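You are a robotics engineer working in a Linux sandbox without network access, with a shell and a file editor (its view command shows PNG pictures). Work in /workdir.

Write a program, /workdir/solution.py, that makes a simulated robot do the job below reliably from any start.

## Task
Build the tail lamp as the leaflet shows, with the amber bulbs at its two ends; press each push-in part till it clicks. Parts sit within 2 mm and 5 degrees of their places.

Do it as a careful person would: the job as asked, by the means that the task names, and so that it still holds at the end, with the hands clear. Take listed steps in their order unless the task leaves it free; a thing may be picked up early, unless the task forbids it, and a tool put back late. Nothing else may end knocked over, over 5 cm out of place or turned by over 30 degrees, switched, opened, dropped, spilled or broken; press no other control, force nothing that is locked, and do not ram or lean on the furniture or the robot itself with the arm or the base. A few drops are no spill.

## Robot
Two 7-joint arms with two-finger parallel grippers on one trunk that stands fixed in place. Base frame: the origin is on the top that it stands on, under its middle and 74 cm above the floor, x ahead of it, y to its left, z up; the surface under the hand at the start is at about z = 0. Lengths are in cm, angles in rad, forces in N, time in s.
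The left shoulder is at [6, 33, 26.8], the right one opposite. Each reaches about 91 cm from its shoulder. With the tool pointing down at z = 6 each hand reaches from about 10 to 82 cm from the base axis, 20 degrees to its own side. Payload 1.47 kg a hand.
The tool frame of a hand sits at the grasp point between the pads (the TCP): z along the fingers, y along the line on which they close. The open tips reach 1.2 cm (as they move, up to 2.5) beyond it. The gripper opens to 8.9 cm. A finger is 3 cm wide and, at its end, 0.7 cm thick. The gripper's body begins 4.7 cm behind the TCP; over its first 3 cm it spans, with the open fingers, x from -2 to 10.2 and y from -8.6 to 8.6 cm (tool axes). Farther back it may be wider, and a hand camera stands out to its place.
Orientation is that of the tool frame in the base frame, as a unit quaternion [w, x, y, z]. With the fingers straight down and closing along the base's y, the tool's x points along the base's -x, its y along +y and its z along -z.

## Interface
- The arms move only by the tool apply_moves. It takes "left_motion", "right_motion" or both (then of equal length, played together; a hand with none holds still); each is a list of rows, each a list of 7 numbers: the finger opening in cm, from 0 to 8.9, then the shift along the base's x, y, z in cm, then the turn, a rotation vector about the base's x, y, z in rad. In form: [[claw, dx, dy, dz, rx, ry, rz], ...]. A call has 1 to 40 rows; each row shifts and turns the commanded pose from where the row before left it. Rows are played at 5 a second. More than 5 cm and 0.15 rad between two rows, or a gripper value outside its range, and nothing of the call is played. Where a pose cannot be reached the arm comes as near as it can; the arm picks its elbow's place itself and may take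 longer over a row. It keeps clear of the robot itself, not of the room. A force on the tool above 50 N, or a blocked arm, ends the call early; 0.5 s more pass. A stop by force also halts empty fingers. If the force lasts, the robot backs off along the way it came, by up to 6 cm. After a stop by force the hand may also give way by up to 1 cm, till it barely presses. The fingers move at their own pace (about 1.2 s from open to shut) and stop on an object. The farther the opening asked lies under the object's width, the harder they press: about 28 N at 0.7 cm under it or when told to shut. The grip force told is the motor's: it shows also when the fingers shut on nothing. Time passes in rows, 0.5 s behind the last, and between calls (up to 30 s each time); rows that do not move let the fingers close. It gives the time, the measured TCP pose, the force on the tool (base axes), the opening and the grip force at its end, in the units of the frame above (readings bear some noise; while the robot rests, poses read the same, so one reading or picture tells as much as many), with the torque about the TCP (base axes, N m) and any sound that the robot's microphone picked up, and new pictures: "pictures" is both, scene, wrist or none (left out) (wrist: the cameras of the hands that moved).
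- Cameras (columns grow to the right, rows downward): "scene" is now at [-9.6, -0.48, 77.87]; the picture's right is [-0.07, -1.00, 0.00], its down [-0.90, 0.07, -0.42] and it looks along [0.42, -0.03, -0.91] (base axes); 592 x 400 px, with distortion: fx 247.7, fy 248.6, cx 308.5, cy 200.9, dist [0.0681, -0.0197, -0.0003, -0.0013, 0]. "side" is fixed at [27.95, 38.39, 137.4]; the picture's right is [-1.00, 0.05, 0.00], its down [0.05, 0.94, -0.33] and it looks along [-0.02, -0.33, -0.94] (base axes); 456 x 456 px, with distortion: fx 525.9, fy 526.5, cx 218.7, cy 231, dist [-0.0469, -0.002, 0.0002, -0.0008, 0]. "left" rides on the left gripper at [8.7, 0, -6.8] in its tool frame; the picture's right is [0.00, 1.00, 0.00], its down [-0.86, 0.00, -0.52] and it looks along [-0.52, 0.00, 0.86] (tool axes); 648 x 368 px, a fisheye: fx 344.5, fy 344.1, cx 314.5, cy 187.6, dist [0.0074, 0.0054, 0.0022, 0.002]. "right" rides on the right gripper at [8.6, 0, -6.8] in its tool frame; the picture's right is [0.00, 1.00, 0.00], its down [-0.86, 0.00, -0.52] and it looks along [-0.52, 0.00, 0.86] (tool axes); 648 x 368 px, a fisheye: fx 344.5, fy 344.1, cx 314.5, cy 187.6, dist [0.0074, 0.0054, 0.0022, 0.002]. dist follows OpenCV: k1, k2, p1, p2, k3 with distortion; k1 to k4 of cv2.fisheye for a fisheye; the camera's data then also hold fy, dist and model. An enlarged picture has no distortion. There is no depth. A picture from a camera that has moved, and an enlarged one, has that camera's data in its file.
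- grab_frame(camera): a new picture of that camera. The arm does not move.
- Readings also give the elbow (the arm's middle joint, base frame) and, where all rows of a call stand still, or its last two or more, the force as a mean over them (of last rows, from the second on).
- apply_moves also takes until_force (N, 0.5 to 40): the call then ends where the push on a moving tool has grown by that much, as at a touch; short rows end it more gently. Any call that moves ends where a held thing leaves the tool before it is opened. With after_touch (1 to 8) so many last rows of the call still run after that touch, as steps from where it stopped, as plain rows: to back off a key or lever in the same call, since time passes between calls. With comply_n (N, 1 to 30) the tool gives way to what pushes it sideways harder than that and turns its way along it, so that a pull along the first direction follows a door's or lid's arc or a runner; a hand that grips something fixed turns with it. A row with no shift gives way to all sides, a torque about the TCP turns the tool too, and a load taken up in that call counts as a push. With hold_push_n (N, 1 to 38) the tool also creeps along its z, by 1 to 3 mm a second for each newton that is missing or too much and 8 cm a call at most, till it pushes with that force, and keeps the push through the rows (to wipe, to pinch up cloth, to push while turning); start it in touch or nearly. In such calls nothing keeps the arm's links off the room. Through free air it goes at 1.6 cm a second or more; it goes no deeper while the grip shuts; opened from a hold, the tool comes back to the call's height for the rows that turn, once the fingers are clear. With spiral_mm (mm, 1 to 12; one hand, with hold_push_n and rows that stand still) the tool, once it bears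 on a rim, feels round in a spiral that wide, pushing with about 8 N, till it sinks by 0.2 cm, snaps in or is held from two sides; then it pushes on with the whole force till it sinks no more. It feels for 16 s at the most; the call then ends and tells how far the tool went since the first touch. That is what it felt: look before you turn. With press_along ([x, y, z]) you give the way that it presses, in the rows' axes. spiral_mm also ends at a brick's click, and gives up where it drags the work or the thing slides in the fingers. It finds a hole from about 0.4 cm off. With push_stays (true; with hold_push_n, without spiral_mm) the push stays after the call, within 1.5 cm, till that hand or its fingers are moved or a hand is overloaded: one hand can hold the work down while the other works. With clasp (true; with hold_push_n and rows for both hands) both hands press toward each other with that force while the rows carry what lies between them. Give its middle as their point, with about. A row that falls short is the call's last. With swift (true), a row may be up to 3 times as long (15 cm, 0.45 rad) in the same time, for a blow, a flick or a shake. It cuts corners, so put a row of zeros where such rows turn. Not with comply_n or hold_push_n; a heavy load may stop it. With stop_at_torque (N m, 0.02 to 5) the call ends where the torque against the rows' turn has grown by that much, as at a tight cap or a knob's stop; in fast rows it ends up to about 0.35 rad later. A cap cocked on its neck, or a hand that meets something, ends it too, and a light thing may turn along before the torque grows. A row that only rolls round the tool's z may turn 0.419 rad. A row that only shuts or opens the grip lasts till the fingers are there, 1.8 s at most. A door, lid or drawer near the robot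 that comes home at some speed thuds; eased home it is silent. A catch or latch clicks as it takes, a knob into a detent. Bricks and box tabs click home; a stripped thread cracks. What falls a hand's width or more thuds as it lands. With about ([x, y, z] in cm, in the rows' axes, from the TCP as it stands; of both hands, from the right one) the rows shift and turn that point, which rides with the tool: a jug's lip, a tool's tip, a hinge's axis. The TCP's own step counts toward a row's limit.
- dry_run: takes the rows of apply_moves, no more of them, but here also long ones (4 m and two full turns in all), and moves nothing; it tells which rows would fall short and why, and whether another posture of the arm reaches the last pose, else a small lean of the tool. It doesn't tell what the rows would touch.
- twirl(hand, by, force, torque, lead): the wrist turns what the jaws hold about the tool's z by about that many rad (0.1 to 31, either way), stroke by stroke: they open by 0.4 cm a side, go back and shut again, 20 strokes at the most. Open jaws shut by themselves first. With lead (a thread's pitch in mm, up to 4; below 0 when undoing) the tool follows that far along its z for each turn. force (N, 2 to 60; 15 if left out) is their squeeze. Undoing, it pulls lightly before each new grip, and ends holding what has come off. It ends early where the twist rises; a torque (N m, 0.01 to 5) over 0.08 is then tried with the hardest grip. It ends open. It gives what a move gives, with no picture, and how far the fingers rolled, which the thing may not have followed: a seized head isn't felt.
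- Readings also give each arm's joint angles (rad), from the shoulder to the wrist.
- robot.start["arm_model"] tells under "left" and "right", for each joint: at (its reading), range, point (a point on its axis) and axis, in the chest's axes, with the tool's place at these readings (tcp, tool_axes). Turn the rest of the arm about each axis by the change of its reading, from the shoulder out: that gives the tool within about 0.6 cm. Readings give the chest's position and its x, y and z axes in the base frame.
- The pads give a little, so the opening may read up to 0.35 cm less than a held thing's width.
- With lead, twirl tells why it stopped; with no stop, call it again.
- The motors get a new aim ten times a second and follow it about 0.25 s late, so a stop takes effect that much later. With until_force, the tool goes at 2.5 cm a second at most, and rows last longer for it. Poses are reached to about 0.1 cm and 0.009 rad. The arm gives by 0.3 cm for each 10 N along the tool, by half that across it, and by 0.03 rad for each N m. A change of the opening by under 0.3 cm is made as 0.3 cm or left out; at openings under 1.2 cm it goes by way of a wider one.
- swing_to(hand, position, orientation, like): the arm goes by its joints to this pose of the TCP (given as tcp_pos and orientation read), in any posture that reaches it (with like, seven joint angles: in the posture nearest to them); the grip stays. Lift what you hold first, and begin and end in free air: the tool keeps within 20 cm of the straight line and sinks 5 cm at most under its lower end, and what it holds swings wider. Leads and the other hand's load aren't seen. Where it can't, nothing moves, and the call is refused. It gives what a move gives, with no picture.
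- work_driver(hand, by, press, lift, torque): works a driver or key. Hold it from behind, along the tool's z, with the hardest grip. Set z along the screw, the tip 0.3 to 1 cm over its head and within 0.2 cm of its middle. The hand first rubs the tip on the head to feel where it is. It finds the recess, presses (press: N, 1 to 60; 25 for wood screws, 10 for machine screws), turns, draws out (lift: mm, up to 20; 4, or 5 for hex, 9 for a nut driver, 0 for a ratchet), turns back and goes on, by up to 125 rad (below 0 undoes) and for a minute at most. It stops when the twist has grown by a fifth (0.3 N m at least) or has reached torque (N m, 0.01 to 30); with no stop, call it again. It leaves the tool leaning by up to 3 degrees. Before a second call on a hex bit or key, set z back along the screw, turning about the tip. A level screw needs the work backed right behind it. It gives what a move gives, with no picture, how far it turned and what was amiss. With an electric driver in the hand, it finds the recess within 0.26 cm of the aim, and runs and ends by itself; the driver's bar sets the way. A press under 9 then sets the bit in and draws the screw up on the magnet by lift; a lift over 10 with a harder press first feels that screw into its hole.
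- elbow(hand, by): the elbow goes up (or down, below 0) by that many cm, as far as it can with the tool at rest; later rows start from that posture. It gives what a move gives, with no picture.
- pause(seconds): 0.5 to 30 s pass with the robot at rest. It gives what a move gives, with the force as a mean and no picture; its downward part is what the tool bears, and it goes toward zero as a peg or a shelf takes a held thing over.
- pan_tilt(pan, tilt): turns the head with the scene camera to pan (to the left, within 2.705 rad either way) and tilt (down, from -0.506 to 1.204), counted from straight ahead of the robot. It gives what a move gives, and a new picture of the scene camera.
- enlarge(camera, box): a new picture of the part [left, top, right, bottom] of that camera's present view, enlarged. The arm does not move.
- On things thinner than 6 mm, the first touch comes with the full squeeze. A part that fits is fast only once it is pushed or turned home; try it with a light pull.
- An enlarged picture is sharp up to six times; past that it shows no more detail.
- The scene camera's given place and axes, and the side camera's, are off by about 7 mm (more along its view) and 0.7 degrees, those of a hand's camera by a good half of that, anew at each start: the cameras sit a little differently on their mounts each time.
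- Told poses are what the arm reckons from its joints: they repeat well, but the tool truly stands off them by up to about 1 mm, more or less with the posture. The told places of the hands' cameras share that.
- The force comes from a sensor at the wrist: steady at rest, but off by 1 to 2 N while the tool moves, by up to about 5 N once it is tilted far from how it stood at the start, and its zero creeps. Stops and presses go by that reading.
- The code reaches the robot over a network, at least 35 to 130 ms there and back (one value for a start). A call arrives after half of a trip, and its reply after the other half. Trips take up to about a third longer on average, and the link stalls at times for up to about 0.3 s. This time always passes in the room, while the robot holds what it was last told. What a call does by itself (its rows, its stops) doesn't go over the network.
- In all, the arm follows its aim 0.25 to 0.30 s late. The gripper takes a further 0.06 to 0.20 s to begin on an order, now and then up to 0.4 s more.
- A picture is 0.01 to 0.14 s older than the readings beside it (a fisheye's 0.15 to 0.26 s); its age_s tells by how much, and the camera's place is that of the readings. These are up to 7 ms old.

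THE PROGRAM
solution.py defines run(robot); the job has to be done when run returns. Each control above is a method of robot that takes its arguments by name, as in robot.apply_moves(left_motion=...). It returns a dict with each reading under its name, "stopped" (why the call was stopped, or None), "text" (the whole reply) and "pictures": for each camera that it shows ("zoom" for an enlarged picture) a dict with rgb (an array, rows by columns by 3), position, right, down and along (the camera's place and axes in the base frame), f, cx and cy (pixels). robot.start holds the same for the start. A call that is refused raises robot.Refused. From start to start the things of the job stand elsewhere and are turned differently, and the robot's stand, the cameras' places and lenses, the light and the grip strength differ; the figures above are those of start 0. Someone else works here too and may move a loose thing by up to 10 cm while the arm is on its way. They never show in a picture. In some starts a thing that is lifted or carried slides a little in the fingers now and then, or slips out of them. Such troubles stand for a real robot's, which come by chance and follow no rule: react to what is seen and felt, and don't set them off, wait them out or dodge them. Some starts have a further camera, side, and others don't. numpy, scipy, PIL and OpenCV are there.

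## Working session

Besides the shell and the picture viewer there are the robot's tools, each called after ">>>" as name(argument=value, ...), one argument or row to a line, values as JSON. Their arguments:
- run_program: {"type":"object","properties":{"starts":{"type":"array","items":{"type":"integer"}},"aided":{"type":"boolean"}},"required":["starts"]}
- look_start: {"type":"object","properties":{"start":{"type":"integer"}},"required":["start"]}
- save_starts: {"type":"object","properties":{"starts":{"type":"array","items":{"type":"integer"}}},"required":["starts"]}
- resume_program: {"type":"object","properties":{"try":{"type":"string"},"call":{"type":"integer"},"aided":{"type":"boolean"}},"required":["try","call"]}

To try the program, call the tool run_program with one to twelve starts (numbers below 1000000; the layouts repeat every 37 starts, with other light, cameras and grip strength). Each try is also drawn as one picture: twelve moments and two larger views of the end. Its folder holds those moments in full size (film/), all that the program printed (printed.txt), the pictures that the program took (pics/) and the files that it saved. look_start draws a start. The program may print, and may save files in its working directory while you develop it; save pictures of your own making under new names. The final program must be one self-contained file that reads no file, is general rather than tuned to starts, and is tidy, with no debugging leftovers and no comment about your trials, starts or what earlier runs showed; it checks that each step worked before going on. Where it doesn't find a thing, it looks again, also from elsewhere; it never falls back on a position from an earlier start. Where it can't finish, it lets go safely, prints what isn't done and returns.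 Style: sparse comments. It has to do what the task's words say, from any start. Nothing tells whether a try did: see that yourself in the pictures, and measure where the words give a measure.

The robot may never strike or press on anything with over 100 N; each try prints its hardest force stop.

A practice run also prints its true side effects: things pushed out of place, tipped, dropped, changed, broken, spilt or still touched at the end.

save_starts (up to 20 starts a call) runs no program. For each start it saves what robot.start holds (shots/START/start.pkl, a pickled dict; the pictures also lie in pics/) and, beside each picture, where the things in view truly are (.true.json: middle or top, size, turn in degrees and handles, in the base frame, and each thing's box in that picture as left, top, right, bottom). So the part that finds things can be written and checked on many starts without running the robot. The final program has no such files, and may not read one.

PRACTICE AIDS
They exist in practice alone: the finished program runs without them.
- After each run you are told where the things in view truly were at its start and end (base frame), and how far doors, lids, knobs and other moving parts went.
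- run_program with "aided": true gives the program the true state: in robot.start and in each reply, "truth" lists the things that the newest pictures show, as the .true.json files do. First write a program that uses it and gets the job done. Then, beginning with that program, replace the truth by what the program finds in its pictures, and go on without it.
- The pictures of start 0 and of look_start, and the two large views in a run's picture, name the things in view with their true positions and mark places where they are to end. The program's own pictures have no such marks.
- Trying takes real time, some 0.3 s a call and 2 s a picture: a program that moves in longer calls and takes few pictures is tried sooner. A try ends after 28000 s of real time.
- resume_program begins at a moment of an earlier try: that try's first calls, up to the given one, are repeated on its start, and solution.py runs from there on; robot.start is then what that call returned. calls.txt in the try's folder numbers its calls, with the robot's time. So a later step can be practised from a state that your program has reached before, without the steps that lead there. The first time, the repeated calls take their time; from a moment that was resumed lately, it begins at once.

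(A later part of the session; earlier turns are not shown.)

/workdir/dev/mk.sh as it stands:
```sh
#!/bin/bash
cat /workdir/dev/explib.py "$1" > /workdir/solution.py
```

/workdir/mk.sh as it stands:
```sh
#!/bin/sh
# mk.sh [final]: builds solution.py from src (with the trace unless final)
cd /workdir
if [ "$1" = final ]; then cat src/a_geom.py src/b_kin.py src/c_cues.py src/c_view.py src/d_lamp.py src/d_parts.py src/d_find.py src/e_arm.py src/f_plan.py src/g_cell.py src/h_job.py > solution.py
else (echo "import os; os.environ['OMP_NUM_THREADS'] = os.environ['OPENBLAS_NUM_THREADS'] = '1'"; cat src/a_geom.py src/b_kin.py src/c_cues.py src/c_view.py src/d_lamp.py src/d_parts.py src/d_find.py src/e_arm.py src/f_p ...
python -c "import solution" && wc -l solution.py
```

```bash
cd /workdir && cat src/g_cell.py src/h_job.py
```

```text
# ---------------------------------------------------------------- looking

ZONES = {"left": np.array([33.0, 31, 1]), "right": np.array([33.0, -29, 1])}
ELSEWHERE = [np.array([x, y, 1.0]) for y in (0, 16, -16, 44, -42) for x in (22, 46)]


class Cell:
    """The robot, and what it knows of the table."""

    def __init__(self, robot):
        self.robot, self.state = robot, robot.start
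        self.room, self.random = Room(), np.random.default_rng(0)
        self.arms = {side: Arm(self, side) for side in SHOULDER}
        self.housing, self.fixtures = pose(), []
        self.loose, self.fitted, self.phantoms = [], [], []
        self.relief, self.fixed = np.zeros(CELLS, np.float32), np.zeros(CELLS, np.float32)
        self.last_seen, self.sounds = {}, []

    def call(self, name, **arguments):
        self.state = {**self.state, "heard": None, "stopped": None, **getattr(self.robot, name)(**arguments)}
        self.sounds += re.findall("snap|click|pop", str(self.state["heard"]))
        for arm in self.arms.values():
            if arm.part and arm.width < (arm.claw + arm.span) / 2 - 0.05:
                kind, arm.part = arm.part.kind, None
                self.last_seen[kind] = arm.tool[:3, 3] * (1, 1, 0) + Z
                raise Trouble(f"the {kind.name} slipped out")
        return self.state

    @property
    def parts(self):
        return self.loose + [Part(p.kind, self.housing @ p.pose) for p in self.fitted]

    @property
    def floor(self):
        """The height over which the hands may travel."""
        return 0.7 + max([6.0] + [move(p.pose, p.kind.shape.corners)[:, 2].max() for p in self.parts])

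    def terrain(self, *without):
        things = [(HOUSING, self.housing)] + [p.thing for p in self.parts if p not in without]
        return Terrain(stamp(np.maximum(self.relief, self.fixed), things))

    def use(self, side):
        self.arms[side].other.park()
        return self.arms[side]

    def picture(self, arm, target, radius):
        lens = self.robot.start["pictures"][arm.side]
        seen = move(inv(arm.tool @ CAMERA @ arm.mount), target)
        size = np.array(lens["rgb"].shape[1::-1])
        half = np.clip(lens["f"] * radius / norm(seen), size[1] / 12, size[1] / 2)
        middle = np.array([lens["cx"], lens["cy"]]) + lens["f"] * np.arctan2(norm(seen[:2]), seen[2]) * unit(seen[:2])
        middle = np.clip(middle, half, size - half)
        picture = self.call("enlarge", camera=arm.side, box=np.r_[middle - half, middle + half].tolist())["pictures"]["zoom"]
        arm.offset = arm.offset + picture["position"] - (arm.tool @ CAMERA)[:3, 3]
        fingers = (finger_shape(arm.width), arm.tool)
        return View(picture, arm.mount, arm.white).without([fingers], 0.1 if arm.mount[0, 3] else 0.8).without(self.fixtures, 0.3)

    def look_round(self, arm, target, distance, count, radius, slant=0.0, without=()):
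        arm.rise()
        if not arm.part:
            arm.grip(OPEN)
        views = []
        for q in Planner(arm, self.terrain(*without)).viewpoints(target, distance, count, slant=slant):
            try:
                arm.swing(q)
            except NoWay:
                continue
            self.call("pause", seconds=0.5)
            views.append(self.picture(arm, target, radius))
        if len(views) < 2:
            raise Trouble("there is no good view of a place")
        return views

    def get_bearings(self):
        """Finds the room and the housing from the head, then sets each hand's camera right against the housing."""
        for arm in sorted(self.arms.values(), key=lambda a: -a.tool[1, 3] * SHOULDER[a.side][1]):
            arm.park()
        lens = self.robot.start["pictures"]["scene"]
        middle = View(lens).project(np.array([36.0, 0, 0]))
        size = np.array(lens["rgb"].shape[1::-1])
        boxes = (np.r_[0, 0, size], np.r_[middle - 0.22 * size, middle + 0.22 * size].clip(0, np.r_[size, size]))
        pictures = [self.call("enlarge", camera="scene", box=box.tolist())["pictures"]["zoom"] for box in boxes]
        whole, near = (View(picture, white=balance([View(pictures[1])])) for picture in pictures)
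        measure_room(self.room, whole, near)
        rough = self.housing = spot_housing(near, (33, 0), (17, 17), np.arange(0, TAU, 0.04))
        if rough is None:
            raise Trouble("the housing is not in sight")
        for side in ("right", "left"):
            arm = self.use(side)
            arm.mount, arm.white = np.eye(4), np.zeros(3)
            views = self.look_round(arm, move(self.housing, 3 * Z), 29, 4, 99)
            found = calibrate(views, self.housing)
            if found is None:
                raise Trouble("the housing is not where it was")
            arm.white, (arm.mount, self.housing) = balance(views), found
        dx, dy = self.housing[:2, 3] - rough[:2, 3]
        self.room.right, self.room.back = self.room.right + dy, self.room.back + dx
        self.room.leaflet = shifted(self.room.leaflet, (dx - 0.3, dy, 0))
        self.fixtures = fixtures(self.room)
        stamp(self.fixed, self.fixtures)

    def missing(self, kind):
        return len(kind.seats) - sum(p.kind is kind for p in self.parts) - sum(a.part.kind is kind for a in self.arms.values() if a.part)

    def free_places(self, places, kind, known):
        room = self.room
        return [p for p in places if room.gap(p + Z, 0) > 0.5 and room.gap_to_robot(p, 0, kind.side) > 0 and p[1] < room.left - 1
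                and not any(o.kind is kind and norm(o.middle - p) < 1.5 for o in self.phantoms)
                and not any(s.depth(move(inv(o.pose), p[None]))[0] > -0.2 for o in known for s in o.kind.shape.solids)]

    def survey(self, middle, distance, kinds, over_housing=False):
        """Looks at a stretch of the table: forgets the parts that have gone from it, and finds those that are missing."""
        views = self.look_round(self.use("left" if middle[1] > 0 else "right"), middle, distance, 4, 99)
        bare = [view.without([(HOUSING, self.housing)], 0.3) for view in views]
        for part in list(self.loose):
            if sum(view.sees(view.project(part.middle)) for view in bare) > 2 and settle(bare, part.kind, part.pose, False).score < 0.25:
                self.loose.remove(part)
        half = 0.63 * distance
        for kind in PLAINEST_FIRST:
            n, seen, known = self.missing(kind), views if over_housing else bare, self.parts
            if n > 0 and kind in kinds:
                places = blobs(seen, kind, middle[:2], (half, half), n + 25, 9.0 if over_housing else 4.4)
                found = find(seen, kind, self.free_places(places, kind, known)[:n + 7], known)
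                self.loose += [part for part in found if part.score > 0.2][:n]
        carve(self.relief, [view.without([p.thing for p in self.parts], 0.1) for view in bare], middle, half)

    def search(self, kind):
        """Looks for a part that is missing, first where it was last."""
        last = self.last_seen.get(kind, ZONES[kind.side])
        places = [(last, 30), (ZONES[kind.side], 40)] + [(p, 32) for p in sorted(ELSEWHERE, key=lambda p: norm(p - last))]
        for middle, distance in places:
            self.survey(middle, distance, LEAFLET_ORDER, norm(middle - self.housing[:3, 3]) < 22)
            if any(p.kind is kind for p in self.loose):
                return
        self.phantoms.clear()
        raise Trouble(f"no {kind.name} is in sight")

    def inspect(self, part):
        """Measures a part, and what stands round it, from close by."""
        kind, place = part.kind, part.middle
        arm = self.use(kind.side if abs(place[1]) < 12 or place[1] * SHOULDER[kind.side][1] > 0 else self.arms[kind.side].other.side)
        radius = kind.shape.radius + 4
        views = self.look_round(arm, place, 15 + radius, 3, radius, 0.4 if kind is RELAY else 0.0, [part])
        others = [p for p in self.parts if p is not part]
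        found = find(views, kind, [place], [p for p in others if p.kind is kind or p in self.loose], [part.pose])
        if not found or found[0].score < 0.3:
            places = blobs(views, kind, place[:2], (5, 5), 3, place[2] + 2)
            found = sorted(found + find(views, kind, self.free_places(places, kind, others), others), key=lambda p: -p.score)
        if not found or found[0].score < 0.22:
            self.loose.remove(part)
            self.phantoms.append(part)
            self.last_seen.setdefault(kind, place)
            raise Trouble(f"the {kind.name} is not where it was")
        part.pose = found[0].pose
        if kind.marks:
            best_twin(views, part)
        for other in self.loose:
            if other is not part and norm(other.middle - part.middle) < radius:
                again = settle(views, other.kind, other.pose, False)
                other.pose = again.pose if again.score > 0.45 else other.pose
        things = [(HOUSING, self.housing)] + [p.thing for p in self.parts]
        carve(self.relief, [view.without(things, 0.08) for view in views], part.middle, radius)
        return arm, views

    def refind_housing(self, arm):
        views = self.look_round(arm, move(self.housing, 2 * Z), 36, 3, 99)
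        if arm.part:
            views = [view.without([(arm.part.kind.shape, view.told @ inv(CAMERA) @ arm.part.pose)], 0.3) for view in views]
        starts = [self.housing] + [spot_plate(view, self.housing)[1] for view in views]
        T, score = max((refit_housing(views, T, 3 * Z) for T in starts), key=lambda f: f[1])
        if score < 0.2:
            raise Trouble("the housing is not in sight")
        self.housing = flat_on_table(T)


# ---------------------------------------------------------------- the job

PRESS = 32
ALL_ROUND = np.radians(np.arange(-180, 180, 10))


class Job(Cell):
    def pick(self, arm, part, grasp, width):
        kind, T = part.kind, part.pose @ grasp
        arm.grip(width + 0.7)
        way = way_out(T)
        slow = max((move(part.pose, kind.shape.corners) @ way).max() - (move(T, arm.tips) @ way).min(), 0) + 0.6
        arm.hover(T, way, slow)
        if arm.descend(T, slow, way) > 0.35:
            raise Trouble(f"the fingers met something beside the {kind.name}")
        arm.grip(max(width - kind.squeeze, 0))
        if not width - 0.45 < arm.width < width + 0.3 or arm.width < arm.claw + 0.12:
            arm.grip(max(width, arm.width) + 0.7)
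            raise Trouble(f"the fingers missed the {kind.name}")
        self.loose.remove(part)
        held = inv(arm.tool) @ part.pose
        held[1, 3] -= move(held, Z * (kind.low + kind.top) / 2)[1]
        arm.part, arm.span = Part(kind, held, 0.7), arm.width
        arm.rise()

    def check_hold(self, arm, view, thorough):
        kind = arm.part.kind
        contact = np.clip(move(arm.part.pose, Z * (kind.low + kind.top) / 2), (-1.2, 0, -1), (1.2, 0, fingertip(arm.span) - 0.3))
        found = find_held(view, arm.tool, arm.part, contact, thorough)
        if found.score > 0.2:
            arm.part = found
        elif thorough:
            raise Trouble(f"the {kind.name} is not seen in the fingers")

    def study_hold(self, arm):
        """Looks at the held part against the bare table."""
        terrain, part = self.terrain(), arm.part
        aim = unit(move(inv(CAMERA), part.middle))
        between = (arm.tool[:3, 3] + self.housing[:3, 3]) / 2
        for spot in terrain.spots(self.room, arm.side, between, min(1.5 * part.kind.shape.radius + 1, 6), 3):
            for q in Planner(arm, terrain).viewpoints(spot, 22, 1, aim):
                arm.swing(q)
                self.call("pause", seconds=0.5)
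                return self.check_hold(arm, self.picture(arm, move(arm.tool, part.middle), part.kind.shape.radius + 1), True)
        self.check_hold(arm, self.picture(arm, move(arm.tool, part.middle), part.kind.shape.radius + 1), True)

    def set_down(self, arm, T):
        arm.hover(T)
        arm.descend(shifted(T, -0.6 * Z), 1.6)
        self.loose.append(arm.release(1.0))
        arm.rise()

    def stagings(self, arm, terrain, kind, slopes):
        """Ways in which a part may lie on open stretches of the table, with its top toward the arm first."""
        near = (ZONES[arm.side] + move(self.housing, Z)) / 2
        for slope in slopes:
            for spot in terrain.spots(self.room, arm.side, near, kind.shape.radius + 2.5, 4):
                ends = resting(kind, spot, slope)
                toward = ends[:, :3, 2] @ unit((SHOULDER[arm.side] - spot) * (1, 1, 0))
                yield from np.array_split(ends[np.argsort(-toward)], 3 if slope else 1)

    def put_aside(self, arm):
        """Lays the held part on the bare table, as nearly as it rests by itself."""
        part, terrain = arm.part, self.terrain()
        yaw = np.arctan2(part.pose[1, 0], part.pose[1, 1])
        level = pose(R=turn(Z * (yaw if part.kind.round else np.round(yaw * 4 / TAU) * TAU / 4)))
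        planner = Planner(arm, terrain)
        for raised in (0, 0.5):
            for ends in self.stagings(arm, terrain, part.kind, part.kind.rests + (0, 0.5, 1.0, 1.5, 2.2, np.pi)):
                tools = pose(Z * raised) @ ends @ level @ inv(part.pose)
                k = planner.place(tools, arm.span)
                if k is not None:
                    return self.set_down(arm, tools[k])
        raise Trouble(f"there is no room to put the {part.kind.name} down")

    def restage(self, arm, part, seat=None):
        """Moves a part to where it can be taken for its seat, or at least stands it up further; tells whether there is a way."""
        kind, terrain = part.kind, self.terrain(part)
        slopes = [s for s in kind.rests if s < tilt(part.pose) + 0.35] or kind.rests[:1]
        for hand in (arm, arm.other):
            planner, plans = Planner(hand, terrain), []
            for ends in self.stagings(hand, terrain, kind, slopes):
                plan = planner.carry(part, ends, ALL_ROUND)
                if plan and (not plans or abs(tilt(plan[3]) - tilt(plans[0][3])) < 0.1):
                    plans.append(plan)
                    if seat is None or planner.direct(Part(kind, plan[3]), self.housing @ seat):
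                        plans.reverse()
                        break
                if len(plans) > 3 or plan and plans[-1] is not plan:
                    break
            if plans:
                _, grasp, width, end = plans[0]
                self.pick(self.use(hand.side), part, grasp, width)
                self.set_down(hand, end @ grasp)
                return True
        return False

    def make_room(self, arm, part):
        """Moves away the neighbour that keeps the fingers from a part."""
        neighbours = sorted((p for p in self.loose if p is not part), key=lambda p: norm(p.middle - part.middle) - p.kind.shape.radius)
        for other in neighbours[:3]:
            if norm(other.middle - part.middle) - other.kind.shape.radius - part.kind.shape.radius < 5:
                if self.restage(self.inspect(other)[0], other):
                    return
        raise Trouble(f"the fingers find no way to the {part.kind.name}")

    def line_up(self, arm, seat, twist):
        """Brings the held part over its seat, by what the camera shows of both; gives the tool's pose with the part home,
        and whether the fingers have room to go that far."""
        kind = arm.part.kind
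        ends = seat @ about_z(2 if kind.marks else 24, twist)
        for _ in range(4):
            planner = Planner(arm, self.terrain())
            for short in (0, 0.3, 0.55):
                tools = pose(Z * short * kind.depth) @ self.housing @ ends @ inv(arm.part.pose)
                k = planner.place(tools, arm.span)
                if k is not None:
                    break
            else:
                raise Trouble(f"the {kind.name} cannot be fitted as it is held")
            arm.hover(tools[k])
            self.call("pause", seconds=0.5)
            view = self.picture(arm, (move(self.housing, seat[:3, 3]) + move(arm.tool, arm.part.middle)) / 2, kind.shape.radius + 6)
            self.check_hold(arm, view, False)
            covered = [(kind.shape, arm.tool @ arm.part.pose)] + [p.thing for p in self.parts]
            seen, score = refit_housing([view.without(covered, 0.1)], self.housing, seat[:3, 3])
            if score < 0.25:
                self.refind_housing(arm)
                continue
            self.housing, T = flat_on_table(seen), seen @ ends[k] @ inv(arm.part.pose)
            error = difference(tools[k], shifted(T, Z * short * kind.depth))
            if norm(error[:3]) < 0.4 and norm(error[3:]) < 0.06:
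                return T, not short
        raise Trouble(f"the {kind.name} does not line up with its seat")

    def insert(self, arm, seat):
        """Sets the held part into its seat and lets go."""
        kind = arm.part.kind
        for twist in (0, 0.12, -0.12) if kind.round and kind.marks else (0, 0):
            T, roomy = self.line_up(arm, seat, twist)
            inside = T[2, 3] + 0.5 * kind.depth + 0.08
            arm.descend(shifted(T, -0.3 * Z), max(kind.depth, 0 if kind.round else 1.8) + 0.8, pace=0.1)
            if arm.tool[2, 3] > inside:
                arm.push(8, spiral_mm=3)
            if arm.tool[2, 3] < inside:
                firm = roomy and T[2, 2] < -0.97 and kind not in (CUP, GROMMET)
                arm.push(PRESS if firm else 5, comply_n=2)
                self.loose.append(Part(kind, self.housing @ seat))
                arm.release()
                return arm.rise()
        raise Trouble(f"the {kind.name} does not find its seat")

    def press(self, arm, kind, seat):
        """Presses a part with the shut fingers; tells whether it is home."""
        top, asides = move(self.housing @ seat, Z * kind.height), (0, 0.5, -0.5, 1, -1)
        tools = np.concatenate([pose(top) @ about_z(24) @ pose(R=DOWN) @ pose((x, 0, -fingertip(0))) for x in asides])
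        extra = np.repeat(np.square(asides), 24) + 0.1 * norm(tools[:, :3, 0] - arm.tool[:3, 0])
        arm.rise()
        arm.grip(0)
        k = Planner(arm, self.terrain()).place(pose(0.2 * Z) @ tools, 0, extra)
        if k is None:
            raise Trouble(f"the fingers find no way to press the {kind.name}")
        arm.hover(tools[k])
        if arm.descend(shifted(tools[k], -0.5 * Z), kind.depth + 1):
            arm.push(PRESS, comply_n=2)
        over = arm.tool[2, 3] - tools[k][2, 3]
        arm.rise()
        return abs(over) < 0.3

    def sits(self, part, seat, views):
        """Whether the part is in its seat, if not yet home."""
        if norm(part.pose[:3, 3] - move(self.housing, seat[:3, 3])) > 1.5:
            return False
        seen, score = refit_housing([view.without([part.thing], 0.1) for view in views], self.housing, seat[:3, 3])
        off = inv((seen if score > 0.15 else self.housing) @ seat) @ part.pose
        return norm(off[:2, 3]) < 0.3 and off[2, 3] < 0.6 * part.kind.depth and tilt(off) < 0.17

    def work_on(self, kind, seat):
        """One round of work toward filling a seat; tells whether it is filled."""
        if not any(p.kind is kind for p in self.loose):
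            self.search(kind)
        place = move(self.housing, seat[:3, 3])
        part = min((p for p in self.loose if p.kind is kind), key=lambda p: (norm(p.middle - place) > 4, p.tries, -p.score))
        part.tries += 1
        arm, views = self.inspect(part)
        if self.sits(part, seat, views):
            part.pose = self.housing @ seat
            if kind is not CUP and not self.press(arm, kind, seat):
                raise Trouble(f"the {kind.name} does not go home")
            return self.loose.remove(part)
        terrain = self.terrain(part)
        for hand in (arm, arm.other):
            plan = Planner(hand, terrain).direct(part, self.housing @ seat)
            if plan:
                self.pick(self.use(hand.side), part, *plan[1:3])
                self.study_hold(hand)
                heard = len(self.sounds)
                self.insert(hand, seat)
                clicked = len(self.sounds) > heard and self.sounds[-1] != "pop"
                if kind is CUP or not clicked and not self.press(hand, kind, seat):
                    return False
                return self.loose.remove(self.loose[-1])
        if not self.restage(arm, part, seat):
            self.make_room(arm, part)
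        return False

    def free_hands(self):
        for arm in self.arms.values():
            try:
                arm.rise()
                if arm.part:
                    self.put_aside(arm)
            except Trouble as trouble:
                print(f"Putting a part down: {trouble}.")
                if arm.part:
                    for _ in range(8):
                        if arm.descend(shifted(arm.aim, -3 * Z), 3):
                            break
                    self.loose.append(arm.release())
                arm.rise()

    def persist(self, step, tries):
        for _ in range(tries):
            try:
                if step() is not False:
                    return True
            except Trouble as trouble:
                print(f"Trying again: {trouble}.")
                for arm in self.arms.values():
                    arm.shunned, arm.goal = arm.shunned + [arm.goal] * (arm.goal is not None), None
                if step != self.free_hands:
                    self.persist(self.free_hands, 2)
        return False

    def build(self):
        """Does the job, and returns what is left of it."""
        todo = [(kind, seat) for kind in LEAFLET_ORDER for seat in kind.seats]
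        if not self.persist(self.get_bearings, 3):
            return todo
        for side in ("right", "left"):
            self.persist(lambda: self.survey(ZONES[side], 40, [k for k in LEAFLET_ORDER if k.side == side]), 2)
        while todo and self.persist(lambda: self.work_on(*todo[0]), 12):
            self.fitted.append(Part(*todo.pop(0)))
            for arm in self.arms.values():
                arm.shunned, arm.goal = [], None
        return todo


def run(robot):
    job = Job(robot)
    left = job.build()
    for arm in job.arms.values():
        job.persist(arm.park, 2)
    print("Not fitted: " + ", ".join(kind.name for kind, _ in left) + "." if left else "The tail lamp is built.")
```

```bash
cd /workdir && cat dev/trace.py dev/go_on.py dev/lg.sh dev/ed.py; ls dev runs | head -120; nproc; free -g
```

```text
# ---- development trace (never part of the final program)
import os, sys, resource, pickle, time, traceback, builtins
cv2.setNumThreads(1)
np.set_printoptions(precision=2, suppress=True, linewidth=200)
_LOG = None; _N = [0]; _PICS = []; _T0 = time.time(); _ALL = []; _SW = []
def _log(*a):
    builtins.print(*a, file=_LOG, flush=True)
def print(*a):
    _log('##', *a); _ALL.append(f'{_N[0]}:' + ' '.join(map(str, a)).replace('Trying again: ', ''))
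def _p(T): return f'{T[:3,3]} t{np.degrees(tilt(T)):.0f} y{np.degrees(heading(T)):.0f}'
def _fmt(x):
    if isinstance(x, Part): return f'<{x.kind.name} {x.middle} t{np.degrees(tilt(x.pose)):.0f} y{np.degrees(heading(x.pose)):.0f} s{x.score:.2f}>'
    if isinstance(x, Kind): return x.name
    if isinstance(x, Arm): return x.side
    if isinstance(x, View): return f'V{getattr(x,"n","")}'
    if isinstance(x, np.ndarray): return '{' + _p(x) + '}' if x.shape == (4, 4) else str(x) if x.size < 8 else f'array{x.shape}'
    if isinstance(x, (list, tuple)): return '[' + ' '.join(_fmt(y) for y in x[:5]) + ']'
    if isinstance(x, float): return f'{x:.2f}'
    return str(x)[:40]
_call = Cell.call
def _traced(self, name, **k):
    _N[0] += 1
    q0 = self.arms[k['hand']].joints if 'hand' in k else None
    try: return _call(self, name, **k)
    except self.robot.Refused as e:
        _log(f'  {_N[0]} {name} REFUSED', str(e)[:200]); raise
    finally:
        side = k.get('hand') or ('left' if 'left_motion' in k else 'right' if 'right_motion' in k else None)
        if name == 'swing_to': _SW.append((side, q0, k['like'], self.arms[side].joints, self.arms[side].other.joints))
        if not side and self.state['heard']: _log(f'  {_N[0]} {name} HEARD', self.state['heard'])
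        if side:
            a = self.arms[side]; s = self.state
            o = ' '.join(f'{x}={y}' for x, y in k.items() if x in ('until_force', 'hold_push_n', 'spiral_mm'))
            d = np.sum(k[side + '_motion'], 0)[1:4] if name == 'apply_moves' else ''
            _log(f'  {_N[0]} {name[:5]} {side[0]} {d} {o} -> {a.tool[:3,3]} t{np.degrees(np.arccos(min(1,-a.tool[2,2]))):.0f} F{a.read("force")} w{a.width:.2f} g{a.read("grip_force"):.0f}', 'HEARD ' + str(s['heard']) if s['heard'] else '', 'STOP ' + s['stopped'].split(':', 1)[-1].split(';')[0].replace('the force on the tool changed by as much as was asked', 'touch')[:70] if s['stopped'] else '', s.get(f'the {side} tool went since the first touch', '') if 'spiral_mm' in k else '')
        if name == 'enlarge':
            _PICS.append(dict(n=_N[0], cam=k['camera'], tag='', pic={x: y for x, y in self.state['pictures']['zoom'].items() if x != 'rgb'}, truth=self.state.get('truth')))
Cell.call = _traced
_picture = Cell.picture
def _tpicture(self, arm, target, radius):
    v = _picture(self, arm, target, radius); v.n = len(_PICS) - 1
    _PICS[-1].update(tag=sys._getframe(1).f_code.co_name + '/' + sys._getframe(2).f_code.co_name, mount=arm.mount, white=arm.white, tool=arm.tool, width=arm.width, housing=self.housing, leaflet=(self.room.leaflet, self.room.half),
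                     held=arm.part and (arm.part.kind.name, arm.part.pose, arm.part.score), fits=[])
    return v
Cell.picture = _tpicture
def _wrap(owner, name, after=None):
    f = getattr(owner, name) if owner else globals()[name]
    def g(*a, **k):
        args = ' '.join(_fmt(x) for x in (a[1:] if owner else a[:2] if name == 'find' else a[:1] if name in ('find_held', 'refit_housing', 'best_twin') else a)); t = time.process_time()
        if owner in (Job, Cell): _log(f'> {name} {args}')
        r = f(*a, **k)
        extra = after(a, r) if after else ''
        if r is not None or extra or owner not in (Job, Cell): _log(f'< {name}', '' if owner in (Job, Cell) else args, '=', _fmt(r), extra or '', f'{time.process_time() - t:.1f}s')
        return r
    setattr(owner, name, g) if owner else globals().__setitem__(name, g)
def _inspected(a, r):
    for v in r[1]: _PICS[v.n]['fits'].append((a[1].kind.name, a[1].pose))
    return _fmt(a[1])
def _surveyed(a, r):
    for p in _PICS[-4:]: p['fits'] = [(q.kind.name, q.pose) for q in a[0].loose]
    return '\n   ' + '\n   '.join(_fmt(p) for p in a[0].loose)
def _held(a, r):
    _PICS[a[0].n]['fits'].append((r.kind.name, a[1] @ r.pose)); d = r.pose @ inv(a[2].pose)
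    return f'moved {r.middle - a[2].middle} {rotvec(d[:3,:3])}'
def _housed(a, r):
    for v in a[0]: _PICS[v.n]['fits'].append(('housing', r[0]))
    return f'moved {move(r[0], a[2]) - move(a[1], a[2])} {difference(a[1], r[0])[5]:.3f}'
for _n in ('pick', 'insert', 'press', 'restage', 'make_room', 'put_aside', 'work_on', 'sits', 'set_down'): _wrap(Job, _n)
_wrap(Job, 'line_up')
_wrap(Cell, 'inspect', _inspected); _wrap(Cell, 'survey', _surveyed); _wrap(Cell, 'search'); _wrap(Cell, 'refind_housing')
_wrap(Planner, 'direct', lambda a, r: r and f'pitch {np.degrees(np.arcsin(-r[1][2,0])):.0f} tip {r[1][:3,3] + r[1][:3,2] * fingertip(r[2])} pick tilt {np.degrees(np.arccos(min(1,-(a[1].pose @ r[1])[2,2]))):.0f}')
_wrap(None, 'find', lambda a, r: ' '.join(f'{p.raw[0]:.2f}/{p.raw[1]:.2f}' for p in r[:6])); _wrap(None, 'find_held', _held); _wrap(None, 'refit_housing', _housed); _wrap(None, 'best_twin')
_wrap(None, 'calibrate', lambda a, r: r and f'{difference(np.eye(4), r[0])} agree {[round(agreement([v], [(HOUSING, None)], r[1]), 2) for v in a[0]]}')
_run = run
def run(robot):
    global _LOG
    _LOG = open('log.txt', 'w')
    try: _run(robot)
    except Exception:
        _log(traceback.format_exc()); _ALL.append(traceback.format_exc()[-700:])
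    finally:
        pickle.dump(_PICS, open('log.pkl', 'wb')); pickle.dump(_SW, open('swings.pkl', 'wb'))
        builtins.print(f'{_N[0]} calls {len(_PICS)} pics {time.time() - _T0:.0f}s cpu {time.process_time():.0f}s {resource.getrusage(0).ru_maxrss >> 10}MB |', ' '.join(_ALL).replace('the ', '')[-600:])
_persist = Job.persist
def _go_on(self, step, tries):
    if tries < 12: return _persist(self, step, tries)
    if not _persist(self, step, 6): print('GAVE UP')
    return True
Job.persist = _go_on
#!/bin/bash
# lg.sh run start from to [width] : log lines between two call numbers; swings hidden
awk -v a=$3 -v b=$4 '/^  [0-9]/{n=$1} n>=a && n<=b' /workdir/runs/$(printf %03d $1)_start$2/log.txt | grep -v -E "${H:-^  [0-9]+ swing . +->}|^> sits|^< sits  = False|^> inspect|^< find \[|^> work_on|^< best_twin" | sed -E 's/ +/ /g; s/\[ /[/g; s/until_force=3.5//; s/apply //; s/ [0-9.]+s$//; s/-0\.( |\])/0\1/g; s/([0-9])\.( |\])/\1\2/g' | cut -c1-${5:-200}
import os; os.chdir('/workdir')
def sub(path, old, new):
    s = open(path).read(); assert s.count(old) == 1, (path, old, s.count(old)); open(path, 'w').write(s.replace(old, new))
def between(path, a, b, new):
    s = open(path).read(); i = s.index(a); j = s.index(b, i); open(path, 'w').write(s[:i] + new + s[j:])
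G, K, U, V, L, R, F, A, P, C, J, T = [f'src/{n}.py' for n in 'a_geom b_kin c_cues c_view d_lamp d_parts d_find e_arm f_plan g_cell h_job'.split()] + ['dev/trace.py']
dev:
cal1.pkl
cal1.py
cal2.pkl
cal2.py
cell0.py
col.py
col2.py
e1.py
e2.py
e3.py
e4.py
e5.py
e6.py
e7.py
ed.py
errs.py
explib.py
go_on.py
holds.py
kin0.py
lg.sh
lv.py
m2.py
meas.py
meas2.py
mk.sh
mont.py
mounts.pkl
off.py
t.py
t2.py
t_cal.py
t_dim.py
t_dim2.py
t_dim3.py
t_find.py
t_gr.py
trace.py
v_find.py
vb.py
walls.py

runs:
002_start1
003_start0
004_start9
005_start9
006_start2
006_start4
006_start9
007_start0
007_start1
007_start3
008_start12
009_start10
009_start11
009_start13
009_start16
009_start17
009_start2
009_start4
009_start7
009_start8
009_start9
010_start9
011_start9
012_start12
012_start18
013_start9
014_start9
015_start12
016_start12
017_start10
017_start12
017_start16
017_start4
017_start9
2
               total        used        free      shared  buff/cache   available
Mem:               3           0           3           0           0           3
Swap:              0           0           0
```

```bash
cd /workdir && ./mk.sh dev dev/go_on.py
```

```text
1875 solution.py
```

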